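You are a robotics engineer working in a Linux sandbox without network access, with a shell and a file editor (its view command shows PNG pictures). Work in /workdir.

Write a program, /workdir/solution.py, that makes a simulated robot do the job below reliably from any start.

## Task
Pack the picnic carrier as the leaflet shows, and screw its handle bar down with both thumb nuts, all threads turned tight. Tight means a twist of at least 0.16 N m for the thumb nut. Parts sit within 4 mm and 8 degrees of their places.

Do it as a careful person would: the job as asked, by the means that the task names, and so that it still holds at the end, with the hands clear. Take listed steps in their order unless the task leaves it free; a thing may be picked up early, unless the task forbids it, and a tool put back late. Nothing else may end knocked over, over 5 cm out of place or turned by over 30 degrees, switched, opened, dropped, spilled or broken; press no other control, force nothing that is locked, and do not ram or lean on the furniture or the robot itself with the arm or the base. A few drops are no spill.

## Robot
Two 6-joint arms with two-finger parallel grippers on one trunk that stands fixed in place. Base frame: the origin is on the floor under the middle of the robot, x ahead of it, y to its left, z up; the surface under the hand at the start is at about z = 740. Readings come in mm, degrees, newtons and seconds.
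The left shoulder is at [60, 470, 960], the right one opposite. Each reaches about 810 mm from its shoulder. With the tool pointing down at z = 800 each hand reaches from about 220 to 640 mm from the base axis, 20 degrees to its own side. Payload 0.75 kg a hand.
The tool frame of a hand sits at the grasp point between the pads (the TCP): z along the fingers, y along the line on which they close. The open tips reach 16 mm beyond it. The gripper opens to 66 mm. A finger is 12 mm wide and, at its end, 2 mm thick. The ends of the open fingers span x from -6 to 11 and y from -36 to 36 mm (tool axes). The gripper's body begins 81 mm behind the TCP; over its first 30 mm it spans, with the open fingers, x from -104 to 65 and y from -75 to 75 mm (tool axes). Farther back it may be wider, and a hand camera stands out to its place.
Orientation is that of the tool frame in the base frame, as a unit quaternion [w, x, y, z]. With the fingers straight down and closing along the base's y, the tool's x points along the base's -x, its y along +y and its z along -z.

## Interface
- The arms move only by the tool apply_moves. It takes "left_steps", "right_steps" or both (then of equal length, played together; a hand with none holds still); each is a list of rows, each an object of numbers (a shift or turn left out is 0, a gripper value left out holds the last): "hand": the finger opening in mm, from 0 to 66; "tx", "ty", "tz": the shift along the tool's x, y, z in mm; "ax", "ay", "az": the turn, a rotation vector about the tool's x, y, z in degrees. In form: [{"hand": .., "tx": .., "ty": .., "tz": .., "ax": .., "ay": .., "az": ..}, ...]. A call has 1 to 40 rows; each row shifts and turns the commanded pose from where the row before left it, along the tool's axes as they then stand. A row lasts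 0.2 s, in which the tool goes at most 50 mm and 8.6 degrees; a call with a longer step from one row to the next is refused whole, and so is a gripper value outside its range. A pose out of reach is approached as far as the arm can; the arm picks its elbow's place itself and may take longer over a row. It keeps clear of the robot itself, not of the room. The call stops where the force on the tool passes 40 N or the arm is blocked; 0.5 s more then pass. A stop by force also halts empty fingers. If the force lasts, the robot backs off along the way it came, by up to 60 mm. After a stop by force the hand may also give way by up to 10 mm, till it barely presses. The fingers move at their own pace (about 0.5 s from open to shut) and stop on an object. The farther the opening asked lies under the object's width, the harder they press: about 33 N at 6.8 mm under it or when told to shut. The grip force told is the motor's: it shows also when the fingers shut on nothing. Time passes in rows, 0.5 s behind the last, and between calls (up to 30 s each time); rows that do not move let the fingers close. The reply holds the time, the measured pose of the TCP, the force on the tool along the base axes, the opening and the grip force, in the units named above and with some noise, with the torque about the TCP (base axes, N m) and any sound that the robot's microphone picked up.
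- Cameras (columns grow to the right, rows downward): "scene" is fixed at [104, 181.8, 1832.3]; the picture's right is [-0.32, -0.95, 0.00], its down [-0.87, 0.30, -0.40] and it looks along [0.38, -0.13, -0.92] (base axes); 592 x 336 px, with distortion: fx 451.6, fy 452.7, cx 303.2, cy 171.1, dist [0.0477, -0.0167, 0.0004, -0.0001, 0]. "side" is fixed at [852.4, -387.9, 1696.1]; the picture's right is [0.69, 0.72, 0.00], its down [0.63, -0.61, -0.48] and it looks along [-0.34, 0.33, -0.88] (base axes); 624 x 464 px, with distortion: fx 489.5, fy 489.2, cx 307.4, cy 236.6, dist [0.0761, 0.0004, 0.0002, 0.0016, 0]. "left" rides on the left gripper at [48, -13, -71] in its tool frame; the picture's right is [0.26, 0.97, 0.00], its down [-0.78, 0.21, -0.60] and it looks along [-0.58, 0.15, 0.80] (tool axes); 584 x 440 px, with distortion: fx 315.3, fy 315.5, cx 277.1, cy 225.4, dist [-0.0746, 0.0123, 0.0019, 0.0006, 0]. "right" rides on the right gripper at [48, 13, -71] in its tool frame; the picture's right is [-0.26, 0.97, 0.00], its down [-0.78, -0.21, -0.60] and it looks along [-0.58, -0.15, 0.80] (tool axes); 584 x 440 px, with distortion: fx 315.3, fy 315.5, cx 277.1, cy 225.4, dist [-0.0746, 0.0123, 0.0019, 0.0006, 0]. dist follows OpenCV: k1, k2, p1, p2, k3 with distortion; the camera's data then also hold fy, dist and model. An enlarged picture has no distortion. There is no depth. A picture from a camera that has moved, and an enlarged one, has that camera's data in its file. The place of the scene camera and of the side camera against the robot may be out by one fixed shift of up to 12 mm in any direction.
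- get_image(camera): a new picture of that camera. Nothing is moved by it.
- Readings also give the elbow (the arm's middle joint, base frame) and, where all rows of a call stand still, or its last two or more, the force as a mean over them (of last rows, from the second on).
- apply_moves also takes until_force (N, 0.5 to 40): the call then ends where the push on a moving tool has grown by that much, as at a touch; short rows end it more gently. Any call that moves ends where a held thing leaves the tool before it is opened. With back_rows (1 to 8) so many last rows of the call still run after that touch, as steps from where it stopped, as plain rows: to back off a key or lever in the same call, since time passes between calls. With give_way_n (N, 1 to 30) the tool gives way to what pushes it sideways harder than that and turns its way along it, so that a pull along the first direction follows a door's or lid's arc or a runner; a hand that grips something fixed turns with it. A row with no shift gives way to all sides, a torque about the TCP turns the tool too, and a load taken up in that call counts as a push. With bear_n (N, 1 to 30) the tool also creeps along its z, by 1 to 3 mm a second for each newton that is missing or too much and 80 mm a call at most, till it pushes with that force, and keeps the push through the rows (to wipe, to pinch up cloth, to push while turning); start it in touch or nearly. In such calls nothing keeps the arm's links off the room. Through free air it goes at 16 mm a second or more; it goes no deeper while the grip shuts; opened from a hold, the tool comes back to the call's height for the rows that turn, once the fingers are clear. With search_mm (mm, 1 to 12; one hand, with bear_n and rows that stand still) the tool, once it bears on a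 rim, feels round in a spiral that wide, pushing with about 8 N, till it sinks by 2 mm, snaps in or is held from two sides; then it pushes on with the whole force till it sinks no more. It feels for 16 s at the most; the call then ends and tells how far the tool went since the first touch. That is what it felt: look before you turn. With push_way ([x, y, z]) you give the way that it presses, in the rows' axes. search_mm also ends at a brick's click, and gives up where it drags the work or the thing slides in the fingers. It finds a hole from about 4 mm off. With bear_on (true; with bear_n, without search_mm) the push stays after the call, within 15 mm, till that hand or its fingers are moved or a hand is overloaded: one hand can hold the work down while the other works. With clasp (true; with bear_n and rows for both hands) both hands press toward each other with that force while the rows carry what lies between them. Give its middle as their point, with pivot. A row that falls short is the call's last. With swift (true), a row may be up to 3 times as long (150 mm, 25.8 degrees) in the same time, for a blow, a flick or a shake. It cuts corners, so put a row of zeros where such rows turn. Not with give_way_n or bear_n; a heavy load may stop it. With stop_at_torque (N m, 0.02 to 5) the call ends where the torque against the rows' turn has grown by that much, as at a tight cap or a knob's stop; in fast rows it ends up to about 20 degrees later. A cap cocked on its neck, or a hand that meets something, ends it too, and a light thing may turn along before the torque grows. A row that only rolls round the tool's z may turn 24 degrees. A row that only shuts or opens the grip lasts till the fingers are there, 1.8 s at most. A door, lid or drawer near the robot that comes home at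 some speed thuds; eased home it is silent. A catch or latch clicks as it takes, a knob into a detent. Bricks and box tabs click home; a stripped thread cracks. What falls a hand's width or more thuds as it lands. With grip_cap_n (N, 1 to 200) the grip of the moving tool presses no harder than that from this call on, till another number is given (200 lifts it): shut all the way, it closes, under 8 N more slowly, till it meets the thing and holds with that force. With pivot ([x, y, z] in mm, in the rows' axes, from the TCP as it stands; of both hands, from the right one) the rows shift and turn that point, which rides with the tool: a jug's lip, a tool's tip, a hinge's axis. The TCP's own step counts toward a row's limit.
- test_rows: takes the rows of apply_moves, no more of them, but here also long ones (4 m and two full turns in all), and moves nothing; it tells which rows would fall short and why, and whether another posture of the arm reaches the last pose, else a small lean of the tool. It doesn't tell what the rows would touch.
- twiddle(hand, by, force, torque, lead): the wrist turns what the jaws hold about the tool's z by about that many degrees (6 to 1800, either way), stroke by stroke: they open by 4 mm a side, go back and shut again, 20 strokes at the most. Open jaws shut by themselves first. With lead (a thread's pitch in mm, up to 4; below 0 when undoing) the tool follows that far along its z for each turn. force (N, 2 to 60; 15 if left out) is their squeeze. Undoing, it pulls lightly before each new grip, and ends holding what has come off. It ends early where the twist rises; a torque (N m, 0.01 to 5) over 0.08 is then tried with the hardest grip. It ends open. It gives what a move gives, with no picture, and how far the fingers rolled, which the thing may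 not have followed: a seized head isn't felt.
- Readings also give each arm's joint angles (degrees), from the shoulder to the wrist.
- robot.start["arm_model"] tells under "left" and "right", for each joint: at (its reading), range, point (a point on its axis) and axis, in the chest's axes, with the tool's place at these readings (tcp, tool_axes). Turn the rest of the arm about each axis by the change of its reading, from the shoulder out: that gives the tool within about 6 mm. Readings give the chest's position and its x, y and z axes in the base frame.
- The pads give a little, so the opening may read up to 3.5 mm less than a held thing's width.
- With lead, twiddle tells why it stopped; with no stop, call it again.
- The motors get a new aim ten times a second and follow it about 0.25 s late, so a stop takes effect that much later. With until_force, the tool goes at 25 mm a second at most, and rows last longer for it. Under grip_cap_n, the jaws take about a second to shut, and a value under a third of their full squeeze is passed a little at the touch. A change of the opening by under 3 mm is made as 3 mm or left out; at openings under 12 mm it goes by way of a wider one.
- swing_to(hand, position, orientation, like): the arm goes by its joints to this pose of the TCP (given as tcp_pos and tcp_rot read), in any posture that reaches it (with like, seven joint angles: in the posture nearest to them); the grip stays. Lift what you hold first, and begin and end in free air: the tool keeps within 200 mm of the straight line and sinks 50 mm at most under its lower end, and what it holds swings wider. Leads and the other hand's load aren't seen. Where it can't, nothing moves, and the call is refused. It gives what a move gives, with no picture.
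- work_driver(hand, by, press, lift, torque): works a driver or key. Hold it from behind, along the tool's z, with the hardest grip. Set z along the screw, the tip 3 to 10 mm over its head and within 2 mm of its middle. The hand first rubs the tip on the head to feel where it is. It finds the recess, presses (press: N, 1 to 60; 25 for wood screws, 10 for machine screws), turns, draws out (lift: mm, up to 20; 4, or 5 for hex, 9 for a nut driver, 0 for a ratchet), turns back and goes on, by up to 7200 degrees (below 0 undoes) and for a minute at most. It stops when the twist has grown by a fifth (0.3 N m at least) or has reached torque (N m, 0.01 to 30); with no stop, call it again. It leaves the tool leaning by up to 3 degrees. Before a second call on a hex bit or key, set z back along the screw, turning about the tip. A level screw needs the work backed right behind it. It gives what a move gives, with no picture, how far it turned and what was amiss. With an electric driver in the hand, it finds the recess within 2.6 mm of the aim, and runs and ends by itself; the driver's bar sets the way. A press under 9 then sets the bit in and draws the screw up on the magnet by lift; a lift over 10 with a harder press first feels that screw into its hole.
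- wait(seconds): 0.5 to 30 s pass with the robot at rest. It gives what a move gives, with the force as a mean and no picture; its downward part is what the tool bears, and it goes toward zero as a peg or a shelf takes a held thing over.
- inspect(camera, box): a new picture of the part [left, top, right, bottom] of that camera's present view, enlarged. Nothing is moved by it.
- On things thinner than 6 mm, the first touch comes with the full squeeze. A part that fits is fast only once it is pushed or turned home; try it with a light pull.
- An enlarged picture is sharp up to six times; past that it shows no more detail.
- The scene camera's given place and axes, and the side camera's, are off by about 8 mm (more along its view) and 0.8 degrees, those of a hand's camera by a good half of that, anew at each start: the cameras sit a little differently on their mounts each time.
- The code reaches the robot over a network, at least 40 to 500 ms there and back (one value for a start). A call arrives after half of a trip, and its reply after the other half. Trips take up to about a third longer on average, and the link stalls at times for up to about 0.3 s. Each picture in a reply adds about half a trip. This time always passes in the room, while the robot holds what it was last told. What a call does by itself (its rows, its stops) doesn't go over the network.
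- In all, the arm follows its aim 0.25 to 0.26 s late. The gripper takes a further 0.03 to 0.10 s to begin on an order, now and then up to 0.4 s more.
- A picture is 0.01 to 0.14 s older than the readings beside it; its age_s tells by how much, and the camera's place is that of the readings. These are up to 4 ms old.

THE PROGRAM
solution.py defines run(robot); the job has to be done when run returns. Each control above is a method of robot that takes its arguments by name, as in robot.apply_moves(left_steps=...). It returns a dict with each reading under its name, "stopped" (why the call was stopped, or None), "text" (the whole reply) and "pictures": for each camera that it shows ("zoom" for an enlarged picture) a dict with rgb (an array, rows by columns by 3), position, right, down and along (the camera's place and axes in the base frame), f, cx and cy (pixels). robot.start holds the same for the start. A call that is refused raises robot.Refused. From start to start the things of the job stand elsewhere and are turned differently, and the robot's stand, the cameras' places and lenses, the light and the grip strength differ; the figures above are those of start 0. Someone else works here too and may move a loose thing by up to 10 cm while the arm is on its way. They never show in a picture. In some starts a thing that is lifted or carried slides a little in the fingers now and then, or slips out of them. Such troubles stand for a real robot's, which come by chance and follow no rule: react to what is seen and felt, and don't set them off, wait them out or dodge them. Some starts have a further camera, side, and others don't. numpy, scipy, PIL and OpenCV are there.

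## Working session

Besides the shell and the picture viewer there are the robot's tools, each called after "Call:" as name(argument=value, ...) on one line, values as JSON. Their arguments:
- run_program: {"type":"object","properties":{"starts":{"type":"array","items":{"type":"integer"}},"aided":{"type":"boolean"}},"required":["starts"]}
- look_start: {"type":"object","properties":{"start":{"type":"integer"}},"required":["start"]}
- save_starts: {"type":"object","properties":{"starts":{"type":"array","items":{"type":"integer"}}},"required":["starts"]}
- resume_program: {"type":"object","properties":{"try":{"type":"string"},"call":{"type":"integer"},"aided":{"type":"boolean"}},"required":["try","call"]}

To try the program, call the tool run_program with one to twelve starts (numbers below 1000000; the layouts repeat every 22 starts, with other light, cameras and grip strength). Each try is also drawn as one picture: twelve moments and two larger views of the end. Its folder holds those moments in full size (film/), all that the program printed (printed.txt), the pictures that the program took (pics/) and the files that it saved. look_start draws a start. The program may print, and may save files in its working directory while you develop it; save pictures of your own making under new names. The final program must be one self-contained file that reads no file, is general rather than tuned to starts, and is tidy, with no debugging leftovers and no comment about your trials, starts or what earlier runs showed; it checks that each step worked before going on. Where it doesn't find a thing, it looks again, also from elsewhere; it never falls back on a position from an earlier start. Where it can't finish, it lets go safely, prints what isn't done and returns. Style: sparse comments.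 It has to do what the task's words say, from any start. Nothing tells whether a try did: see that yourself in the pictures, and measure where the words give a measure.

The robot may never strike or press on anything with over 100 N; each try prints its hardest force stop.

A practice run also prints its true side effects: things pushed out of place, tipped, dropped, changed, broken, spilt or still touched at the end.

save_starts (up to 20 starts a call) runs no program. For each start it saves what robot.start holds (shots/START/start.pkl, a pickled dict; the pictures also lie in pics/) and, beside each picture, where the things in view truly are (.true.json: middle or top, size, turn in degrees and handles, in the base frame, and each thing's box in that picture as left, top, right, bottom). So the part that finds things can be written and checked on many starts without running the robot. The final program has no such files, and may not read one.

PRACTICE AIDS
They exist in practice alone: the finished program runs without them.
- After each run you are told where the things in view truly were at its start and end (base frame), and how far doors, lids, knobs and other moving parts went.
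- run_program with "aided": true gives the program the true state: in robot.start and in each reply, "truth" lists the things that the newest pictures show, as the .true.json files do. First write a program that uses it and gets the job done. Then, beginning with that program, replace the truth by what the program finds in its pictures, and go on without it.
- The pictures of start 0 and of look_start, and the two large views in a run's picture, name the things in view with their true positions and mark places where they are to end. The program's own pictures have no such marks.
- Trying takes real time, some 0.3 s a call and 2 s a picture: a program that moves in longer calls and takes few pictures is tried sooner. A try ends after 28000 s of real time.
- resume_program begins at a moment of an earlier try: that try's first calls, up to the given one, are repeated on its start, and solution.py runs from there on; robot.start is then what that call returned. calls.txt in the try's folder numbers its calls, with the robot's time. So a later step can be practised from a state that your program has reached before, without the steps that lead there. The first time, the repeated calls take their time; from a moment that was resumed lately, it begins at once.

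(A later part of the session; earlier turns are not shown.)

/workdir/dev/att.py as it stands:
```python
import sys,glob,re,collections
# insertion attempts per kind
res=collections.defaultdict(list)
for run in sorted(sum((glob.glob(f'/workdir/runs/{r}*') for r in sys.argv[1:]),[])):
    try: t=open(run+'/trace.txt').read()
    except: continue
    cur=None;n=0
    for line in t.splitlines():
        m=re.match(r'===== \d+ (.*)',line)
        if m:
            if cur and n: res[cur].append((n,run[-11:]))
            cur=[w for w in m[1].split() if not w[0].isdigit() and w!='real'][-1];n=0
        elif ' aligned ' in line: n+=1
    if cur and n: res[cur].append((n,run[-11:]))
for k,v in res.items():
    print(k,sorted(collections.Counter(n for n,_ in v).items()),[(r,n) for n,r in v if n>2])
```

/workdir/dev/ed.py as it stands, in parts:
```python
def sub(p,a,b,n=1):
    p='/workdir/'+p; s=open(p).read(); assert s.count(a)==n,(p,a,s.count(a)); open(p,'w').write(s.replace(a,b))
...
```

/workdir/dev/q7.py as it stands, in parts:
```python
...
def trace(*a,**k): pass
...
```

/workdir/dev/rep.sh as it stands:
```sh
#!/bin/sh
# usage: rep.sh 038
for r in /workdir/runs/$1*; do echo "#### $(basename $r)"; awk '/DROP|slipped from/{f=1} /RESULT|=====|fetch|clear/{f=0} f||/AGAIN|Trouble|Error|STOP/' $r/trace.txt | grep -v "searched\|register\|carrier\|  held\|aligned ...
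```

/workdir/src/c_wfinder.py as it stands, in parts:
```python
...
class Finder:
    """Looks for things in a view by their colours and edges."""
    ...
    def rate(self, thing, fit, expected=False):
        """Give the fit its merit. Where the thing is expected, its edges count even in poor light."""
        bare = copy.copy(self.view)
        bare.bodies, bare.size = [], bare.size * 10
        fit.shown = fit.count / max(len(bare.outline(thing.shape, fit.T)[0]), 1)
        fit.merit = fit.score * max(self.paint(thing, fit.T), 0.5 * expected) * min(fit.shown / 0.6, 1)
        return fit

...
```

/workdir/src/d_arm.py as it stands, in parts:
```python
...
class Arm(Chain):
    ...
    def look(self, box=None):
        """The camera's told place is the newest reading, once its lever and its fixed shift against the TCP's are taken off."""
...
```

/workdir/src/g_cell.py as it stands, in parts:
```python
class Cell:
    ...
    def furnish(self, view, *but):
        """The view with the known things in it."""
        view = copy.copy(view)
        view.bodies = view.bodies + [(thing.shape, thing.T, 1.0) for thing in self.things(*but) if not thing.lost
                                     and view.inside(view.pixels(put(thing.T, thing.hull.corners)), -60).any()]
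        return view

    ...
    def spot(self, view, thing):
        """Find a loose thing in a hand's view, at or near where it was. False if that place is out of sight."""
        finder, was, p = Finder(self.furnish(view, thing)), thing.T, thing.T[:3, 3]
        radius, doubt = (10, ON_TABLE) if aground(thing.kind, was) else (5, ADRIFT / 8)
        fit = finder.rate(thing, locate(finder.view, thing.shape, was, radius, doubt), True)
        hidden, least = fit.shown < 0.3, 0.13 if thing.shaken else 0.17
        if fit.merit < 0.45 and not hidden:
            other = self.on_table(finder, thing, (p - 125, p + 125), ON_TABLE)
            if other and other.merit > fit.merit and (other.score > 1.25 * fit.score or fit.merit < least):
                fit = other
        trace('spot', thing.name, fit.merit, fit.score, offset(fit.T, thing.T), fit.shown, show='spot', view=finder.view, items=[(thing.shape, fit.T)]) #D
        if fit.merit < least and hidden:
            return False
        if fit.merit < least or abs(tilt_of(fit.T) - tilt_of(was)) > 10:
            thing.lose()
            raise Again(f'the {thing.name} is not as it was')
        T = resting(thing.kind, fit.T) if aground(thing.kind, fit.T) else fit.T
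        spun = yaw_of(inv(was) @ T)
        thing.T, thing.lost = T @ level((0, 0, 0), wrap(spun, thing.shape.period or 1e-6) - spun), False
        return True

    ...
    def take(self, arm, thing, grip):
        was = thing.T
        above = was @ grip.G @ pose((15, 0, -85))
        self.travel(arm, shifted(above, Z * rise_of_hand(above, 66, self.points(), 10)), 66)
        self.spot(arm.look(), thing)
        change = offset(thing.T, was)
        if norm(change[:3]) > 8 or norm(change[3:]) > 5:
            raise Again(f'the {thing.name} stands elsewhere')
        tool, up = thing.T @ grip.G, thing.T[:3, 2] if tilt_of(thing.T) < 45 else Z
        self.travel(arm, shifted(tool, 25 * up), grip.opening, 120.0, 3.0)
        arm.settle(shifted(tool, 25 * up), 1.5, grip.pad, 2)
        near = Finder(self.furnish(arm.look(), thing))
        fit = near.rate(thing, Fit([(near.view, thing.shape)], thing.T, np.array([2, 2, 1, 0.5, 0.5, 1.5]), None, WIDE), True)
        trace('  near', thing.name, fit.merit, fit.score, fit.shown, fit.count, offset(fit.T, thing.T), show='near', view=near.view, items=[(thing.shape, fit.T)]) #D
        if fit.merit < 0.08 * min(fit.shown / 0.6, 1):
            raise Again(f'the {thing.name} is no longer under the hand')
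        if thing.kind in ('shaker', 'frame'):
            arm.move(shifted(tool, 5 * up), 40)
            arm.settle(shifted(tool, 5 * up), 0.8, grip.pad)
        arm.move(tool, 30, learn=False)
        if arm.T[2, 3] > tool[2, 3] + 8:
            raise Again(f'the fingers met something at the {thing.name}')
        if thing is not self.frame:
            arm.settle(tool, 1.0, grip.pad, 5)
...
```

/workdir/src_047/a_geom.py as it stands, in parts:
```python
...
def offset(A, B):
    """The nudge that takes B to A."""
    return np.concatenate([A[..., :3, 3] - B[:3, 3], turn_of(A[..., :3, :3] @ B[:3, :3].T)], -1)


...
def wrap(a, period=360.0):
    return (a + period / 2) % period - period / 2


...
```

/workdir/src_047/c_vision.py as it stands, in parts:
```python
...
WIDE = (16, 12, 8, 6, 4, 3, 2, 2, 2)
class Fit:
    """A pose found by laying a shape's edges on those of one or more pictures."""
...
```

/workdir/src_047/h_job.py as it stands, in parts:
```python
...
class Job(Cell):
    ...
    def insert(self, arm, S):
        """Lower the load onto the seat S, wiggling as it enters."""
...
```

```bash
cd /workdir && grep -n 'self.spot(' src/*.py | cut -c1-110; python3 - <<'EOF'
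import sys; sys.path.insert(0,'dev')
from ed import sub,cut
p='src/g_cell.py'
sub(p,'''at or near where it was. False if that place is out of sight."""''','''at or near where it was. Returns the score, 0 if that place is out of sight."""''',1)
sub(p,'''        if fit.merit < least and hidden:
            return False''','''        if fit.merit < least and hidden:
            return 0''',1)
sub(p,'''wrap(spun, thing.shape.period or 1e-6) - spun), False
        return True''','''wrap(spun, thing.shape.period or 1e-6) - spun), False
        return fit.score''',1)
sub(p,'''        self.spot(arm.look(), thing)
        change =''','''        score = self.spot(arm.look(), thing)
        change =''',1)
sub(p,'''        near = Finder(self.furnish(arm.look(), thing))
        fit = near.rate(thing, Fit([(near.view, thing.shape)], thing.T, np.array([2, 2, 1, 0.5, 0.5, 1.5]), None, WIDE), True)
        trace('  near', thing.name, fit.merit, fit.score, fit.shown, fit.count, offset(fit.T, thing.T), show='near', view=near.view, items=[(thing.shape, fit.T)]) #D
        if fit.merit < 0.08 * min(fit.shown / 0.6, 1):
''','''        view = self.furnish(arm.look(), thing)
        fit = Fit([(view, thing.shape)], thing.T, np.array([2, 2, 1, 0.5, 0.5, 1.5]), None, WIDE)
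        trace('  near', thing.name, score, fit.score, fit.count, offset(fit.T, thing.T), show='near', view=view, items=[(thing.shape, fit.T)]) #D
        if fit.count > 20 and fit.score < max(0.16, 0.4 * score):
''',1)
EOF
./build.sh dev
```

```text
src/g_cell.py:318:        self.spot(arm.look(), thing)
src/g_cell.py:374:        self.spot(arm.look(), load)
src/h_job.py:112:        self.spot(arm.look(), frame)
```

Call:
run_program(starts=[100,101,102,103,104,105,106,107,110,111,118,119], aided=true)

```text
start 100: the program ran to its end; ended at 1860 s after 990 calls; force stops 0; side effects: none; picture: runs/053_start100/film.png
truly, at the start (base frame, mm): carrier frame middle [428.0, 207.0, 836.0], turned 2.0 degrees; green tier middle [587.0, 584.0, 763.0], turned 6.0 degrees; white tier middle [374.0, 567.0, 763.0], turned -79.0 degrees; pink tier middle [586.0, 402.0, 763.0], turned -73.0 degrees; cross divider middle [416.0, -99.0, 755.0], turned -106.0 degrees; tier lid middle [388.0, 386.0, 754.0], turned 3.0 degrees; sake flask middle [576.0, -115.0, 798.0], turned -127.0 degrees; sake cup middle [414.0, 15.0, 754.0], turned 151.0 degrees; sake flask middle [296.0, -156.0, 798.0], turned -44.0 degrees; sake cup middle [578.0, -11.0, 754.0], turned 0.0 degrees; spice shaker middle [464.0, 77.0, 780.0], turned -78.0 degrees; handle bar middle [497.0, -313.0, 765.0], turned -175.0 degrees; thumb nut middle [380.0, -241.0, 748.0], turned 6.0 degrees; thumb nut middle [458.0, -219.0, 748.0], turned 77.0 degrees
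truly, at the end (base frame, mm): carrier frame middle [346.0, 56.0, 836.0], turned -91.0 degrees; green tier middle [347.0, 104.0, 778.0], turned -1.0 degrees; white tier middle [347.0, 104.0, 820.0], turned 179.0 degrees; pink tier middle [347.0, 104.0, 862.0], turned 179.0 degrees; cross divider middle [347.0, 104.0, 778.0], turned 89.0 degrees; tier lid middle [347.0, 103.0, 895.0], turned -91.0 degrees; sake flask middle [379.0, 10.0, 812.0], turned -127.0 degrees; sake cup middle [377.0, 8.0, 864.0], turned -160.0 degrees; sake flask middle [312.0, 11.0, 812.0], turned -133.0 degrees; sake cup middle [312.0, 10.0, 864.0], turned 30.0 degrees; spice shaker middle [345.0, -35.0, 794.0], turned -75.0 degrees; handle bar middle [346.0, 55.0, 938.0], turned -91.0 degrees; thumb nut middle [344.0, -63.0, 931.0], turned -9.0 degrees; thumb nut middle [348.0, 175.0, 931.0], turned 72.0 degrees
FINISHED real 1475
RSS 339 calls 991 time 1860.0
END []

start 101: the program ran to its end; ended at 1493 s after 900 calls; force stops 0; side effects: none; picture: runs/053_start101/film.png
truly, at the start (base frame, mm): carrier frame middle [424.0, 6.0, 836.0], turned 175.0 degrees; green tier middle [629.0, 323.0, 763.0], turned 20.0 degrees; white tier middle [368.0, 376.0, 763.0], turned -53.0 degrees; pink tier middle [586.0, 170.0, 763.0], turned -90.0 degrees; cross divider middle [513.0, -167.0, 755.0], turned 57.0 degrees; tier lid middle [363.0, 205.0, 754.0], turned -126.0 degrees; sake flask middle [638.0, -140.0, 798.0], turned 40.0 degrees; sake cup middle [379.0, -167.0, 754.0], turned 140.0 degrees; sake flask middle [288.0, -214.0, 798.0], turned -35.0 degrees; sake cup middle [669.0, -364.0, 754.0], turned 41.0 degrees; spice shaker middle [349.0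, -356.0, 780.0], turned -8.0 degrees; handle bar middle [481.0, -440.0, 765.0], turned 52.0 degrees; thumb nut middle [293.0, -108.0, 748.0], turned -50.0 degrees; thumb nut middle [395.0, -286.0, 748.0], turned -146.0 degrees
truly, at the end (base frame, mm): carrier frame middle [368.0, 31.0, 836.0], turned -119.0 degrees; green tier middle [391.0, 73.0, 778.0], turned 61.0 degrees; white tier middle [390.0, 74.0, 820.0], turned -119.0 degrees; pink tier middle [391.0, 73.0, 862.0], turned -118.0 degrees; cross divider middle [389.0, 73.0, 778.0], turned 61.0 degrees; tier lid middle [390.0, 74.0, 895.0], turned 62.0 degrees; sake flask middle [316.0, 7.0, 812.0], turned -49.0 degrees; sake cup middle [375.0, -25.0, 864.0], turned -146.0 degrees; sake flask middle [374.0, -25.0, 812.0], turned 57.0 degrees; sake cup middle [316.0, 5.0, 864.0], turned 74.0 degrees; spice shaker middle [324.0, -48.0, 794.0], turned 157.0 degrees; handle bar middle [368.0, 31.0, 938.0], turned 61.0 degrees; thumb nut middle [426.0, 135.0, 931.0], turned -59.0 degrees; thumb nut middle [310.0, -73.0, 931.0], turned 22.0 degrees
FINISHED real 1298
RSS 357 calls 901 time 1493.1
END []

start 102: the program ran to its end; ended at 1429 s after 891 calls; force stops 0; side effects: none; picture: runs/053_start102/film.png
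truly, at the start (base frame, mm): carrier frame middle [488.0, -7.0, 836.0], turned -96.0 degrees; green tier middle [600.0, 402.0, 763.0], turned -63.0 degrees; white tier middle [399.0, 403.0, 763.0], turned 53.0 degrees; pink tier middle [512.0, 232.0, 763.0], turned 142.0 degrees; cross divider middle [318.0, -301.0, 755.0], turned -162.0 degrees; tier lid middle [359.0, 230.0, 754.0], turned 88.0 degrees; sake flask middle [362.0, 29.0, 798.0], turned -21.0 degrees; sake cup middle [516.0, -242.0, 754.0], turned 169.0 degrees; sake flask middle [452.0, -347.0, 798.0], turned 115.0 degrees; sake cup middle [644.0, -122.0, 754.0], turned -157.0 degrees; spice shaker middle [576.0, -373.0, 780.0], turned 172.0 degrees; handle bar middle [474.0, -443.0, 765.0], turned -2.0 degrees; thumb nut middle [659.0, -254.0, 748.0], turned -10.0 degrees; thumb nut middle [292.0, -58.0, 748.0], turned 156.0 degrees
truly, at the end (base frame, mm): carrier frame middle [393.0, -42.0, 836.0], turned -75.0 degrees; green tier middle [381.0, 3.0, 778.0], turned -75.0 degrees; white tier middle [382.0, 3.0, 820.0], turned -75.0 degrees; pink tier middle [381.0, 3.0, 862.0], turned 105.0 degrees; cross divider middle [382.0, 5.0, 778.0], turned 15.0 degrees; tier lid middle [381.0, 4.0, 895.0], turned 15.0 degrees; sake flask middle [374.0, -97.0, 812.0], turned 128.0 degrees; sake cup middle [438.0, -80.0, 864.0], turned 124.0 degrees; sake flask middle [437.0, -80.0, 812.0], turned 99.0 degrees; sake cup middle [372.0, -97.0, 864.0], turned 53.0 degrees; spice shaker middle [417.0, -130.0, 794.0], turned 96.0 degrees; handle bar middle [394.0, -42.0, 938.0], turned 105.0 degrees; thumb nut middle [362.0, 73.0, 931.0], turned 92.0 degrees; thumb nut middle [424.0, -157.0, 931.0],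 turned 147.0 degrees
FINISHED real 1182
RSS 339 calls 892 time 1428.6
END []

start 103: the program ran to its end; ended at 1823 s after 904 calls; force stops 0; side effects: none; picture: runs/053_start103/film.png
truly, at the start (base frame, mm): carrier frame middle [352.0, 39.0, 836.0], turned -90.0 degrees; green tier middle [623.0, 435.0, 763.0], turned 158.0 degrees; white tier middle [370.0, 450.0, 763.0], turned -79.0 degrees; pink tier middle [469.0, 261.0, 763.0], turned -106.0 degrees; cross divider middle [367.0, -155.0, 755.0], turned -90.0 degrees; tier lid middle [319.0, 268.0, 754.0], turned -90.0 degrees; sake flask middle [504.0, -82.0, 798.0], turned 88.0 degrees; sake cup middle [510.0, -199.0, 754.0], turned 10.0 degrees; sake flask middle [597.0, 139.0, 798.0], turned 125.0 degrees; sake cup middle [376.0, -267.0, 754.0], turned -105.0 degrees; spice shaker middle [481.0, 118.0, 780.0], turned 58.0 degrees; handle bar middle [409.0, -443.0, 765.0], turned 47.0 degrees; thumb nut middle [742.0, -277.0, 748.0], turned 45.0 degrees; thumb nut middle [622.0, -386.0, 748.0], turned -4.0 degrees
truly, at the end (base frame, mm): carrier frame middle [361.0, 25.0, 836.0], turned -102.0 degrees; green tier middle [371.0, 71.0, 778.0], turned 168.0 degrees; white tier middle [372.0, 71.0, 820.0], turned -102.0 degrees; pink tier middle [372.0, 70.0, 862.0], turned 168.0 degrees; cross divider middle [372.0, 71.0, 778.0], turned -102.0 degrees; tier lid middle [372.0, 70.0, 895.0], turned -102.0 degrees; sake flask middle [318.0, -14.0, 812.0], turned 107.0 degrees; sake cup middle [320.0, -14.0, 864.0], turned 58.0 degrees; sake flask middle [383.0, -28.0, 812.0], turned 173.0 degrees; sake cup middle [383.0, -28.0, 864.0], turned -26.0 degrees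; spice shaker middle [342.0, -63.0, 794.0], turned 107.0 degrees; handle bar middle [360.0, 24.0, 938.0], turned 79.0 degrees; thumb nut middle [337.0, -91.0, 931.0], turned 23.0 degrees; thumb nut middle [385.0, 142.0, 931.0], turned -74.0 degrees
FINISHED real 1395
RSS 339 calls 905 time 1822.8
END []

start 104: the program ran to its end; ended at 1623 s after 903 calls; force stops 0; side effects: none; picture: runs/053_start104/film.png
truly, at the start (base frame, mm): carrier frame middle [452.0, -17.0, 836.0], turned -89.0 degrees; green tier middle [647.0, 424.0, 763.0], turned -166.0 degrees; white tier middle [452.0, 439.0, 763.0], turned -8.0 degrees; pink tier middle [571.0, 234.0, 763.0], turned -172.0 degrees; cross divider middle [370.0, -318.0, 755.0], turned -84.0 degrees; tier lid middle [278.0, 206.0, 754.0], turned -96.0 degrees; sake flask middle [568.0, 104.0, 798.0], turned 161.0 degrees; sake cup middle [303.0, -200.0, 754.0], turned 85.0 degrees; sake flask middle [341.0, -123.0, 798.0], turned -13.0 degrees; sake cup middle [549.0, -296.0, 754.0], turned -138.0 degrees; spice shaker middle [500.0, -227.0, 780.0], turned 8.0 degrees; handle bar middle [506.0, -487.0, 765.0], turned 110.0 degrees; thumb nut middle [571.0, -78.0, 748.0], turned -151.0 degrees; thumb nut middle [302.0, -58.0, 748.0], turned 135.0 degrees; leaflet middle [763.0, 50.0, 873.0], turned -91.0 degrees
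truly, at the end (base frame, mm): carrier frame middle [341.0, -5.0, 836.0], turned -76.0 degrees; green tier middle [330.0, 40.0, 778.0], turned -76.0 degrees; white tier middle [331.0, 40.0, 820.0], turned 14.0 degrees; pink tier middle [330.0, 41.0, 862.0], turned -166.0 degrees; cross divider middle [331.0, 41.0, 778.0], turned 103.0 degrees; tier lid middle [330.0, 41.0, 895.0], turned 104.0 degrees; sake flask middle [385.0, -43.0, 812.0], turned 130.0 degrees; sake cup middle [320.0, -59.0, 864.0], turned 72.0 degrees; sake flask middle [319.0, -58.0, 812.0], turned -59.0 degrees; sake cup middle [384.0, -43.0, 864.0], turned -78.0 degrees; spice shaker middle [363.0, -93.0, 794.0], turned -83.0 degrees; handle bar middle [341.0, -5.0, 938.0], turned -76.0 degrees; thumb nut middle [313.0, 111.0, 931.0], turned -103.0 degrees; thumb nut middle [369.0, -120.0, 931.0], turned 139.0 degrees
FINISHED real 1281
RSS 339 calls 904 time 1623.2
END []

start 105: the program ran to its end; ended at 1903 s after 1100 calls; force stops 0; side effects: none; picture: runs/053_start105/film.png
truly, at the start (base frame, mm): carrier frame middle [469.0, 36.0, 836.0], turned -93.0 degrees; green tier middle [579.0, 516.0, 763.0], turned -155.0 degrees; white tier middle [397.0, 502.0, 763.0], turned -68.0 degrees; pink tier middle [563.0, 282.0, 763.0], turned 27.0 degrees; cross divider middle [316.0, 105.0, 755.0], turned 158.0 degrees; tier lid middle [378.0, 254.0, 754.0], turned 92.0 degrees; sake flask middle [680.0, -254.0, 798.0], turned 91.0 degrees; sake cup middle [296.0, -350.0, 754.0], turned 27.0 degrees; sake flask middle [522.0, -212.0, 798.0], turned -168.0 degrees; sake cup middle [329.0, -272.0, 754.0], turned -37.0 degrees; spice shaker middle [595.0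, -189.0, 780.0], turned -90.0 degrees; handle bar middle [607.0, -458.0, 765.0], turned -163.0 degrees; thumb nut middle [386.0, -163.0, 748.0], turned 121.0 degrees; thumb nut middle [330.0, -113.0, 748.0], turned -27.0 degrees
truly, at the end (base frame, mm): carrier frame middle [339.0, 1.0, 836.0], turned -90.0 degrees; green tier middle [340.0, 48.0, 778.0], turned 180.0 degrees; white tier middle [341.0, 47.0, 820.0], turned 180.0 degrees; pink tier middle [341.0, 47.0, 862.0], turned -1.0 degrees; cross divider middle [340.0, 49.0, 778.0], turned 179.0 degrees; tier lid middle [340.0, 48.0, 895.0], turned 0.0 degrees; sake flask middle [371.0, -47.0, 812.0], turned 21.0 degrees; sake cup middle [372.0, -46.0, 864.0], turned 96.0 degrees; sake flask middle [307.0, -45.0, 812.0], turned 147.0 degrees; sake cup middle [307.0, -45.0, 864.0], turned -97.0 degrees; spice shaker middle [338.0, -90.0, 794.0], turned 164.0 degrees; handle bar middle [340.0, 1.0, 938.0], turned -90.0 degrees; thumb nut middle [338.0, -118.0, 931.0], turned 98.0 degrees; thumb nut middle [340.0, 120.0, 931.0], turned 127.0 degrees
FINISHED real 1568
RSS 342 calls 1101 time 1902.6
END []

start 106: the program ran to its end; ended at 1648 s after 1035 calls; force stops 0; side effects: none; picture: runs/053_start106/film.png
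truly, at the start (base frame, mm): carrier frame middle [440.0, 19.0, 836.0], turned 0.0 degrees; green tier middle [710.0, 406.0, 763.0], turned -113.0 degrees; white tier middle [493.0, 476.0, 763.0], turned 91.0 degrees; pink tier middle [579.0, 210.0, 763.0], turned 115.0 degrees; cross divider middle [320.0, -211.0, 755.0], turned 107.0 degrees; tier lid middle [351.0, 276.0, 754.0], turned -60.0 degrees; sake flask middle [643.0, 81.0, 798.0], turned -142.0 degrees; sake cup middle [495.0, -104.0, 754.0], turned -64.0 degrees; sake flask middle [487.0, -200.0, 798.0], turned -160.0 degrees; sake cup middle [628.0, -90.0, 754.0], turned -44.0 degrees; spice shaker middle [631.0, -279.0, 780.0], turned -107.0 degrees; handle bar middle [461.0, -372.0, 765.0], turned -14.0 degrees; thumb nut middle [280.0, -84.0, 748.0], turned 77.0 degrees; thumb nut middle [413.0, -100.0, 748.0], turned 81.0 degrees
truly, at the end (base frame, mm): carrier frame middle [334.0, -19.0, 836.0], turned 89.0 degrees; green tier middle [333.0, -67.0, 778.0], turned 179.0 degrees; white tier middle [333.0, -67.0, 820.0], turned 180.0 degrees; pink tier middle [334.0, -67.0, 862.0], turned 0.0 degrees; cross divider middle [333.0, -67.0, 778.0], turned -91.0 degrees; tier lid middle [333.0, -67.0, 895.0], turned 0.0 degrees; sake flask middle [367.0, 27.0, 812.0], turned -97.0 degrees; sake cup middle [365.0, 28.0, 864.0], turned -19.0 degrees; sake flask middle [301.0, 29.0, 812.0], turned -36.0 degrees; sake cup middle [300.0, 28.0, 864.0], turned -172.0 degrees; spice shaker middle [335.0, 72.0, 794.0], turned -47.0 degrees; handle bar middle [332.0, -20.0, 938.0], turned 89.0 degrees; thumb nut middle [335.0, 100.0, 931.0], turned 76.0 degrees; thumb nut middle [332.0, -138.0, 931.0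], turned -94.0 degrees
FINISHED real 1345
RSS 346 calls 1036 time 1648.3
END []

start 107: the program ran to its end; ended at 1595 s after 919 calls; force stops 0; side effects: none; picture: runs/053_start107/film.png
truly, at the start (base frame, mm): carrier frame middle [490.0, -32.0, 836.0], turned -87.0 degrees; green tier middle [689.0, 368.0, 763.0], turned -21.0 degrees; white tier middle [440.0, 441.0, 763.0], turned 16.0 degrees; pink tier middle [490.0, 209.0, 763.0], turned -90.0 degrees; cross divider middle [386.0, -302.0, 755.0], turned -107.0 degrees; tier lid middle [304.0, 121.0, 754.0], turned -173.0 degrees; sake flask middle [338.0, -106.0, 798.0], turned 105.0 degrees; sake cup middle [300.0, -3.0, 754.0], turned 155.0 degrees; sake flask middle [631.0, -332.0, 798.0], turned 88.0 degrees; sake cup middle [533.0, -232.0, 754.0], turned 127.0 degrees; spice shaker middle [378.0, -469.0, 780.0], turned -166.0 degrees; handle bar middle [593.0, -496.0, 765.0], turned -4.0 degrees; thumb nut middle [648.0, -128.0, 748.0], turned 12.0 degrees; thumb nut middle [655.0, -426.0, 748.0], turned -134.0 degrees
truly, at the end (base frame, mm): carrier frame middle [379.0, -106.0, 836.0], turned -15.0 degrees; green tier middle [335.0, -94.0, 778.0], turned -106.0 degrees; white tier middle [334.0, -93.0, 820.0], turned 164.0 degrees; pink tier middle [334.0, -93.0, 862.0], turned 164.0 degrees; cross divider middle [335.0, -93.0, 778.0], turned 164.0 degrees; tier lid middle [334.0, -94.0, 895.0], turned -105.0 degrees; sake flask middle [433.0, -87.0, 812.0], turned -47.0 degrees; sake cup middle [416.0, -151.0, 864.0], turned 91.0 degrees; sake flask middle [417.0, -151.0, 812.0], turned 27.0 degrees; sake cup middle [435.0, -87.0, 864.0], turned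 48.0 degrees; spice shaker middle [468.0, -130.0, 794.0], turned 132.0 degrees; handle bar middle [379.0, -107.0, 938.0], turned -15.0 degrees; thumb nut middle [265.0, -74.0, 931.0], turned 150.0 degrees; thumb nut middle [494.0, -138.0, 931.0], turned 65.0 degrees
FINISHED real 1283
RSS 339 calls 920 time 1595.0
END []

start 110: the program ran to its end; ended at 1750 s after 903 calls; force stops 0; side effects: none; picture: runs/053_start110/film.png
truly, at the start (base frame, mm): carrier frame middle [502.0, 53.0, 836.0], turned -94.0 degrees; green tier middle [604.0, 469.0, 763.0], turned -87.0 degrees; white tier middle [441.0, 424.0, 763.0], turned 6.0 degrees; pink tier middle [591.0, 286.0, 763.0], turned 99.0 degrees; cross divider middle [347.0, -39.0, 755.0], turned -85.0 degrees; tier lid middle [442.0, 265.0, 754.0], turned -86.0 degrees; sake flask middle [632.0, -129.0, 798.0], turned -117.0 degrees; sake cup middle [663.0, -335.0, 754.0], turned 130.0 degrees; sake flask middle [658.0, -40.0, 798.0], turned 7.0 degrees; sake cup middle [360.0, -164.0, 754.0], turned 135.0 degrees; spice shaker middle [493.0, -141.0, 780.0], turned 19.0 degrees; handle bar middle [443.0, -394.0, 765.0], turned 28.0 degrees; thumb nut middle [288.0, -178.0, 748.0], turned -65.0 degrees; thumb nut middle [508.0, -239.0, 748.0], turned 47.0 degrees
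truly, at the end (base frame, mm): carrier frame middle [356.0, 2.0, 836.0], turned -91.0 degrees; green tier middle [357.0, 49.0, 778.0], turned -1.0 degrees; white tier middle [357.0, 49.0, 820.0], turned 89.0 degrees; pink tier middle [356.0, 48.0, 862.0], turned 89.0 degrees; cross divider middle [358.0, 49.0, 778.0], turned 89.0 degrees; tier lid middle [357.0, 48.0, 895.0], turned -91.0 degrees; sake flask middle [322.0, -45.0, 812.0], turned 2.0 degrees; sake cup middle [323.0, -44.0, 864.0], turned -170.0 degrees; sake flask middle [389.0, -45.0, 812.0], turned -84.0 degrees; sake cup middle [388.0, -46.0, 864.0], turned 29.0 degrees; spice shaker middle [355.0, -89.0, 794.0], turned -85.0 degrees; handle bar middle [356.0, 2.0, 938.0], turned 89.0 degrees; thumb nut middle [358.0, 121.0, 931.0], turned -93.0 degrees; thumb nut middle [354.0, -117.0, 931.0], turned -151.0 degrees
FINISHED real 1341
RSS 342 calls 904 time 1749.8
END []

start 111: the program ran to its end; ended at 1710 s after 895 calls; force stops 0; side effects: none; picture: runs/053_start111/film.png
truly, at the start (base frame, mm): carrier frame middle [431.0, 146.0, 836.0], turned 66.0 degrees; green tier middle [593.0, 617.0, 763.0], turned 42.0 degrees; white tier middle [335.0, 600.0, 763.0], turned -166.0 degrees; pink tier middle [599.0, 419.0, 763.0], turned -171.0 degrees; cross divider middle [330.0, -94.0, 755.0], turned 73.0 degrees; tier lid middle [431.0, 409.0, 754.0], turned -129.0 degrees; sake flask middle [624.0, 310.0, 798.0], turned 82.0 degrees; sake cup middle [595.0, 47.0, 754.0], turned -57.0 degrees; sake flask middle [503.0, -111.0, 798.0], turned 5.0 degrees; sake cup middle [607.0, 130.0, 754.0], turned -119.0 degrees; spice shaker middle [393.0, -350.0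, 780.0], turned 159.0 degrees; handle bar middle [550.0, -233.0, 765.0], turned -4.0 degrees; thumb nut middle [517.0, -373.0, 748.0], turned -61.0 degrees; thumb nut middle [364.0, -216.0, 748.0], turned -22.0 degrees
truly, at the end (base frame, mm): carrier frame middle [340.0, 3.0, 836.0], turned 90.0 degrees; green tier middle [340.0, -45.0, 778.0], turned -90.0 degrees; white tier middle [340.0, -45.0, 820.0], turned -90.0 degrees; pink tier middle [339.0, -45.0, 862.0], turned 90.0 degrees; cross divider middle [339.0, -46.0, 778.0], turned 0.0 degrees; tier lid middle [340.0, -44.0, 895.0], turned -90.0 degrees; sake flask middle [373.0, 49.0, 812.0], turned 174.0 degrees; sake cup middle [374.0, 49.0, 864.0], turned 80.0 degrees; sake flask middle [308.0, 50.0, 812.0], turned 65.0 degrees; sake cup middle [307.0, 50.0, 864.0], turned -164.0 degrees; spice shaker middle [340.0, 94.0, 794.0], turned -156.0 degrees; handle bar middle [340.0, 2.0, 938.0], turned 90.0 degrees; thumb nut middle [340.0, 122.0, 931.0], turned 160.0 degrees; thumb nut middle [340.0, -116.0, 931.0], turned 160.0 degrees
FINISHED real 1347
RSS 341 calls 896 time 1709.4
END []

start 118: the program ran to its end; ended at 1820 s after 1032 calls; force stops 0; side effects: none; picture: runs/053_start118/film.png
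truly, at the start (base frame, mm): carrier frame middle [446.0, 41.0, 836.0], turned 89.0 degrees; green tier middle [667.0, 529.0, 763.0], turned -108.0 degrees; white tier middle [450.0, 500.0, 763.0], turned -103.0 degrees; pink tier middle [579.0, 289.0, 763.0], turned 146.0 degrees; cross divider middle [323.0, -161.0, 755.0], turned 80.0 degrees; tier lid middle [362.0, 341.0, 754.0], turned -76.0 degrees; sake flask middle [725.0, -229.0, 798.0], turned -57.0 degrees; sake cup middle [325.0, 169.0, 754.0], turned 38.0 degrees; sake flask middle [594.0, -213.0, 798.0], turned -74.0 degrees; sake cup middle [474.0, -181.0, 754.0], turned -41.0 degrees; spice shaker middle [560.0, -116.0, 780.0], turned 132.0 degrees; handle bar middle [473.0, -379.0, 765.0], turned 70.0 degrees; thumb nut middle [584.0, -34.0, 748.0], turned 72.0 degrees; thumb nut middle [308.0, -57.0, 748.0], turned 35.0 degrees
truly, at the end (base frame, mm): carrier frame middle [339.0, -36.0, 836.0], turned 90.0 degrees; green tier middle [339.0, -83.0, 778.0], turned -180.0 degrees; white tier middle [339.0, -83.0, 820.0], turned 90.0 degrees; pink tier middle [339.0, -83.0, 862.0], turned 90.0 degrees; cross divider middle [340.0, -83.0, 778.0], turned 0.0 degrees; tier lid middle [339.0, -83.0, 895.0], turned -180.0 degrees; sake flask middle [306.0, 11.0, 812.0], turned 35.0 degrees; sake cup middle [372.0, 12.0, 864.0], turned -30.0 degrees; sake flask middle [373.0, 12.0, 812.0], turned -28.0 degrees; sake cup middle [305.0, 12.0, 864.0], turned -42.0 degrees; spice shaker middle [338.0, 55.0, 794.0], turned 179.0 degrees; handle bar middle [338.0, -35.0, 938.0], turned 90.0 degrees; thumb nut middle [340.0, -155.0, 931.0], turned -156.0 degrees; thumb nut middle [338.0, 83.0, 931.0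], turned -21.0 degrees
FINISHED real 1487
RSS 341 calls 1033 time 1819.8
END []

start 119: the program ran to its end; ended at 1902 s after 1085 calls; force stops 0; side effects: none; picture: runs/053_start119/film.png
truly, at the start (base frame, mm): carrier frame middle [468.0, 184.0, 836.0], turned -178.0 degrees; green tier middle [661.0, 520.0, 763.0], turned 0.0 degrees; white tier middle [418.0, 502.0, 763.0], turned -137.0 degrees; pink tier middle [612.0, 355.0, 763.0], turned 9.0 degrees; cross divider middle [440.0, -86.0, 755.0], turned -128.0 degrees; tier lid middle [427.0, 333.0, 754.0], turned -87.0 degrees; sake flask middle [353.0, 31.0, 798.0], turned -128.0 degrees; sake cup middle [583.0, -11.0, 754.0], turned 52.0 degrees; sake flask middle [566.0, -168.0, 798.0], turned -95.0 degrees; sake cup middle [384.0, -291.0, 754.0], turned -80.0 degrees; spice shaker middle [487.0, 41.0, 780.0], turned 90.0 degrees; handle bar middle [576.0, -303.0, 765.0], turned -158.0 degrees; thumb nut middle [636.0, 92.0, 748.0], turned 79.0 degrees; thumb nut middle [629.0, -138.0, 748.0], turned -77.0 degrees
truly, at the end (base frame, mm): carrier frame middle [384.0, -21.0, 836.0], turned -90.0 degrees; green tier middle [384.0, 26.0, 778.0], turned 0.0 degrees; white tier middle [384.0, 26.0, 820.0], turned 180.0 degrees; pink tier middle [384.0, 26.0, 862.0], turned 0.0 degrees; cross divider middle [385.0, 27.0, 778.0], turned -1.0 degrees; tier lid middle [385.0, 25.0, 895.0], turned 0.0 degrees; sake flask middle [351.0, -67.0, 812.0], turned -127.0 degrees; sake cup middle [417.0, -68.0, 864.0], turned -110.0 degrees; sake flask middle [418.0, -67.0, 812.0], turned 27.0 degrees; sake cup middle [351.0, -67.0, 864.0], turned -32.0 degrees; spice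 shaker middle [384.0, -112.0, 794.0], turned -31.0 degrees; handle bar middle [385.0, -22.0, 938.0], turned -90.0 degrees; thumb nut middle [384.0, 98.0, 931.0], turned 13.0 degrees; thumb nut middle [384.0, -140.0, 931.0], turned -179.0 degrees
FINISHED real 1498
RSS 343 calls 1086 time 1902.0
END []
```

```bash
cd /workdir && cp -r src src_053 && ls runs | tail -15 && sh dev/rep.sh 053 120 | head -150
```

```text
052_start97
052_start98
052_start99
053_start100
053_start101
053_start102
053_start103
053_start104
053_start105
053_start106
053_start107
053_start110
053_start111
053_start118
053_start119
#### 053_start100
211 STOP left stopped in row 1 (left hand): the held thing left the tool; the commanded pose is now the measured one
211 AGAIN the frame slipped from the hand
223 carry left 11 24 0.15
237   lifted 10 [-2.83  3.44  2.99  0.6   0.72  0.04]
238 STOP left stopped in row 28 (left hand): the held thing left the tool; the commanded pose is now the measured one
238 AGAIN the frame slipped from the hand
250 carry left 11 24 0.00
265   lifted 15 [-2.06  1.    6.56  0.43  0.26 -0.02]
267   carried [ 3.47 -3.01 -0.   -0.   -0.    0.1 ] [ 2.76 -1.09 10.63  0.68  0.22 -0.16] 4.70
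825 STOP left stopped in row 16 (left hand): the torque grew by the amount asked; the commanded pose is now the measured
969 STOP right stopped in row 17 (right hand): the torque grew by the amount asked; the commanded pose is now the measur
#### 053_start101
667 STOP right stopped in row 20 (right hand): the held thing left the tool; the commanded pose is now the measured one
699 STOP right stopped in row 3 (right hand): the torque grew by the amount asked; the commanded pose is now the measure
849 STOP left stopped in row 20 (left hand): the held thing left the tool; the commanded pose is now the measured one
878 STOP left stopped in row 3 (left hand): the torque grew by the amount asked; the commanded pose is now the measured 
#### 053_start102
741 STOP left stopped in row 16 (left hand): the torque grew by the amount asked; the commanded pose is now the measured
874 STOP right stopped in row 17 (right hand): the torque grew by the amount asked; the commanded pose is now the measur
#### 053_start103
673 STOP right stopped in row 20 (right hand): the held thing left the tool; the commanded pose is now the measured one
703 STOP right stopped in row 3 (right hand): the torque grew by the amount asked; the commanded pose is now the measure
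858 STOP left stopped in row 3 (left hand): the torque grew by the amount asked; the commanded pose is now the measured 
#### 053_start104
573 AGAIN the bar stands elsewhere
731 STOP left stopped in row 16 (left hand): the torque grew by the amount asked; the commanded pose is now the measured
876 STOP right stopped in row 16 (right hand): the torque grew by the amount asked; the commanded pose is now the measur
#### 053_start105
256 STOP left stopped in row 8 (left hand): the held thing left the tool; the commanded pose is now the measured one
256 AGAIN the white tier slipped from the hand
280   study white tier 0.66 [487.03 396.58 740.3 ] 0.30
292 EXAMINED green tier 0.51 [-0.15  0.31  0.39  0.04 -0.16 -0.05]
514 STOP right stopped in row 24 (right hand): the held thing left the tool; the commanded pose is now the measured one
514 AGAIN the flask slipped from the hand
538   study flask 0.37 [483.75 -99.48 762.99] 89.77
538 put right flask 90.00 11.11 1 110.00
559 put right flask 90.00 2.14 0 42.00
592 EXAMINED lid 0.64 [-0.01  0.02 -0.42  0.65 -0.53 -0.08]
657 STOP right stopped in row 7 (right hand): the held thing left the tool; the commanded pose is now the measured one
657 AGAIN the cup slipped from the hand
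681   study cup 0.36 [ 363.47 -312.94  740.81] 2.53
695 EXAMINED lid 0.64 [-0.08 -0.1   0.75  0.32 -0.03  0.14]
707 STOP right stopped in row 7 (right hand): the held thing left the tool; the commanded pose is now the measured one
707 AGAIN the cup slipped from the hand
731   study cup 0.29 [ 337.37 -351.74  769.24] 179.42
731 put right cup 180.00 13.34 1 138.00
753 put right cup 97.20 2.91 0 42.00
788 EXAMINED lid 0.64 [-0.02  0.02  0.65  0.41 -0.09 -0.03]
956 STOP right stopped in row 15 (right hand): the torque grew by the amount asked; the commanded pose is now the measur
1073 STOP left stopped in row 15 (left hand): the torque grew by the amount asked; the commanded pose is now the measure
#### 053_start106
73 AGAIN the nut is no longer under the hand
77 AGAIN the nut stands elsewhere
401 AGAIN the lid has slid too far in the fingers
713 AGAIN the cup does not go in
898 STOP left stopped in row 16 (left hand): the torque grew by the amount asked; the commanded pose is now the measured
1010 STOP right stopped in row 15 (right hand): the torque grew by the amount asked; the commanded pose is now the measu
#### 053_start107
581 AGAIN the bar is no longer under the hand
611 AGAIN the bar stands elsewhere
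753 STOP right stopped in row 15 (right hand): the torque grew by the amount asked; the commanded pose is now the measur
889 STOP right stopped in row 17 (right hand): the torque grew by the amount asked; the commanded pose is now the measur
#### 053_start110
689 STOP right stopped in row 13 (right hand): the torque grew by the amount asked; the commanded pose is now the measur
740 STOP right stopped in row 2 (right hand): the torque grew by the amount asked; the commanded pose is now the measure
861 STOP left stopped in row 17 (left hand): the torque grew by the amount asked; the commanded pose is now the measured
#### 053_start111
620 STOP left stopped in row 5 (left hand): the held thing left the tool; the commanded pose is now the measured one
620 AGAIN the nut slipped from the hand
644   study nut 0.18 [504.02 506.11 742.46] 2.83
745 STOP left stopped in row 16 (left hand): the torque grew by the amount asked; the commanded pose is now the measured
873 STOP right stopped in row 15 (right hand): the torque grew by the amount asked; the commanded pose is now the measur
#### 053_start118
541 STOP right stopped in row 5 (right hand): the held thing left the tool; the commanded pose is now the measured one
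541 AGAIN the flask slipped from the hand
565   study flask 0.24 [ 584.04 -327.34  741.96] 0.39
578 EXAMINED lid 0.56 [-0.18  0.05  0.21  0.35 -0.31 -0.04]
826 STOP left stopped in row 15 (left hand): the torque grew by the amount asked; the commanded pose is now the measured
954 STOP right stopped in row 14 (right hand): the torque grew by the amount asked; the commanded pose is now the measur
1009 STOP right stopped in row 2 (right hand): the torque grew by the amount asked; the commanded pose is now the measur
#### 053_start119
136 AGAIN the divider is no longer under the hand
140 AGAIN the divider stands elsewhere
144 AGAIN the divider stands elsewhere
170 AGAIN the nut stands elsewhere
234 STOP left stopped in row 34 (left hand): the held thing left the tool; the commanded pose is now the measured one
234 AGAIN the frame slipped from the hand
373 STOP left stopped in row 14 (left hand): the held thing left the tool; the commanded pose is now the measured one
373 AGAIN the green tier slipped from the hand
397   study green tier 0.59 [373.24  23.81 758.78] 2.54
397 put right green tier 2.54 3.67 0 0.00
943 STOP left stopped in row 16 (left hand): the torque grew by the amount asked; the commanded pose is now the measured
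1066 STOP right stopped in row 15 (right hand): the torque grew by the amount asked; the commanded pose is now the measu
```

```bash
cd /workdir && python3 dev/att.py 053 | tail -40; grep -c REFUSED runs/053*/trace.txt; wc -l src/*.py; cat build.sh
```

```text
tier [(1, 29), (2, 6), (3, 1)] [('53_start107', 3)]
divider [(1, 12)] []
lid [(1, 10), (2, 2)] []
shaker [(1, 12)] []
flask [(1, 24)] []
cup [(1, 23), (2, 1), (7, 1)] [('53_start106', 7)]
bar [(1, 12)] []
nut [(1, 24)] []
runs/053_start100/trace.txt:0
runs/053_start101/trace.txt:0
runs/053_start102/trace.txt:0
runs/053_start103/trace.txt:0
runs/053_start104/trace.txt:0
runs/053_start105/trace.txt:0
runs/053_start106/trace.txt:0
runs/053_start107/trace.txt:0
runs/053_start110/trace.txt:0
runs/053_start111/trace.txt:0
runs/053_start118/trace.txt:0
runs/053_start119/trace.txt:0
   173 src/a_geom.py
   182 src/b_parts.py
   144 src/c_vision.py
   161 src/c_wfinder.py
   220 src/d_arm.py
   107 src/e_calib.py
   355 src/f_plan.py
   501 src/g_cell.py
   429 src/h_job.py
    11 src/z_main.py
  2283 total
#!/bin/sh
# usage: build.sh dev [checkpoint.pkl] [extra.py] | build.sh
cd /workdir
if [ -n "$1" ]; then
  cat src/[a-y]_*.py dev/main.py $3 > solution.py
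  [ -n "$2" ] && [ "$2" != - ] && python3 -c "import sys,zlib,base64;print('STATE=%r'%base64.b64encode(zlib.compress(open('$2','rb').read())))" >> solution.py
else cat src/[a-z]_*.py | grep -v '#D$' > solution.py; fi
python3 -c "import ast;ast.parse(open('solution.py').read())"
```

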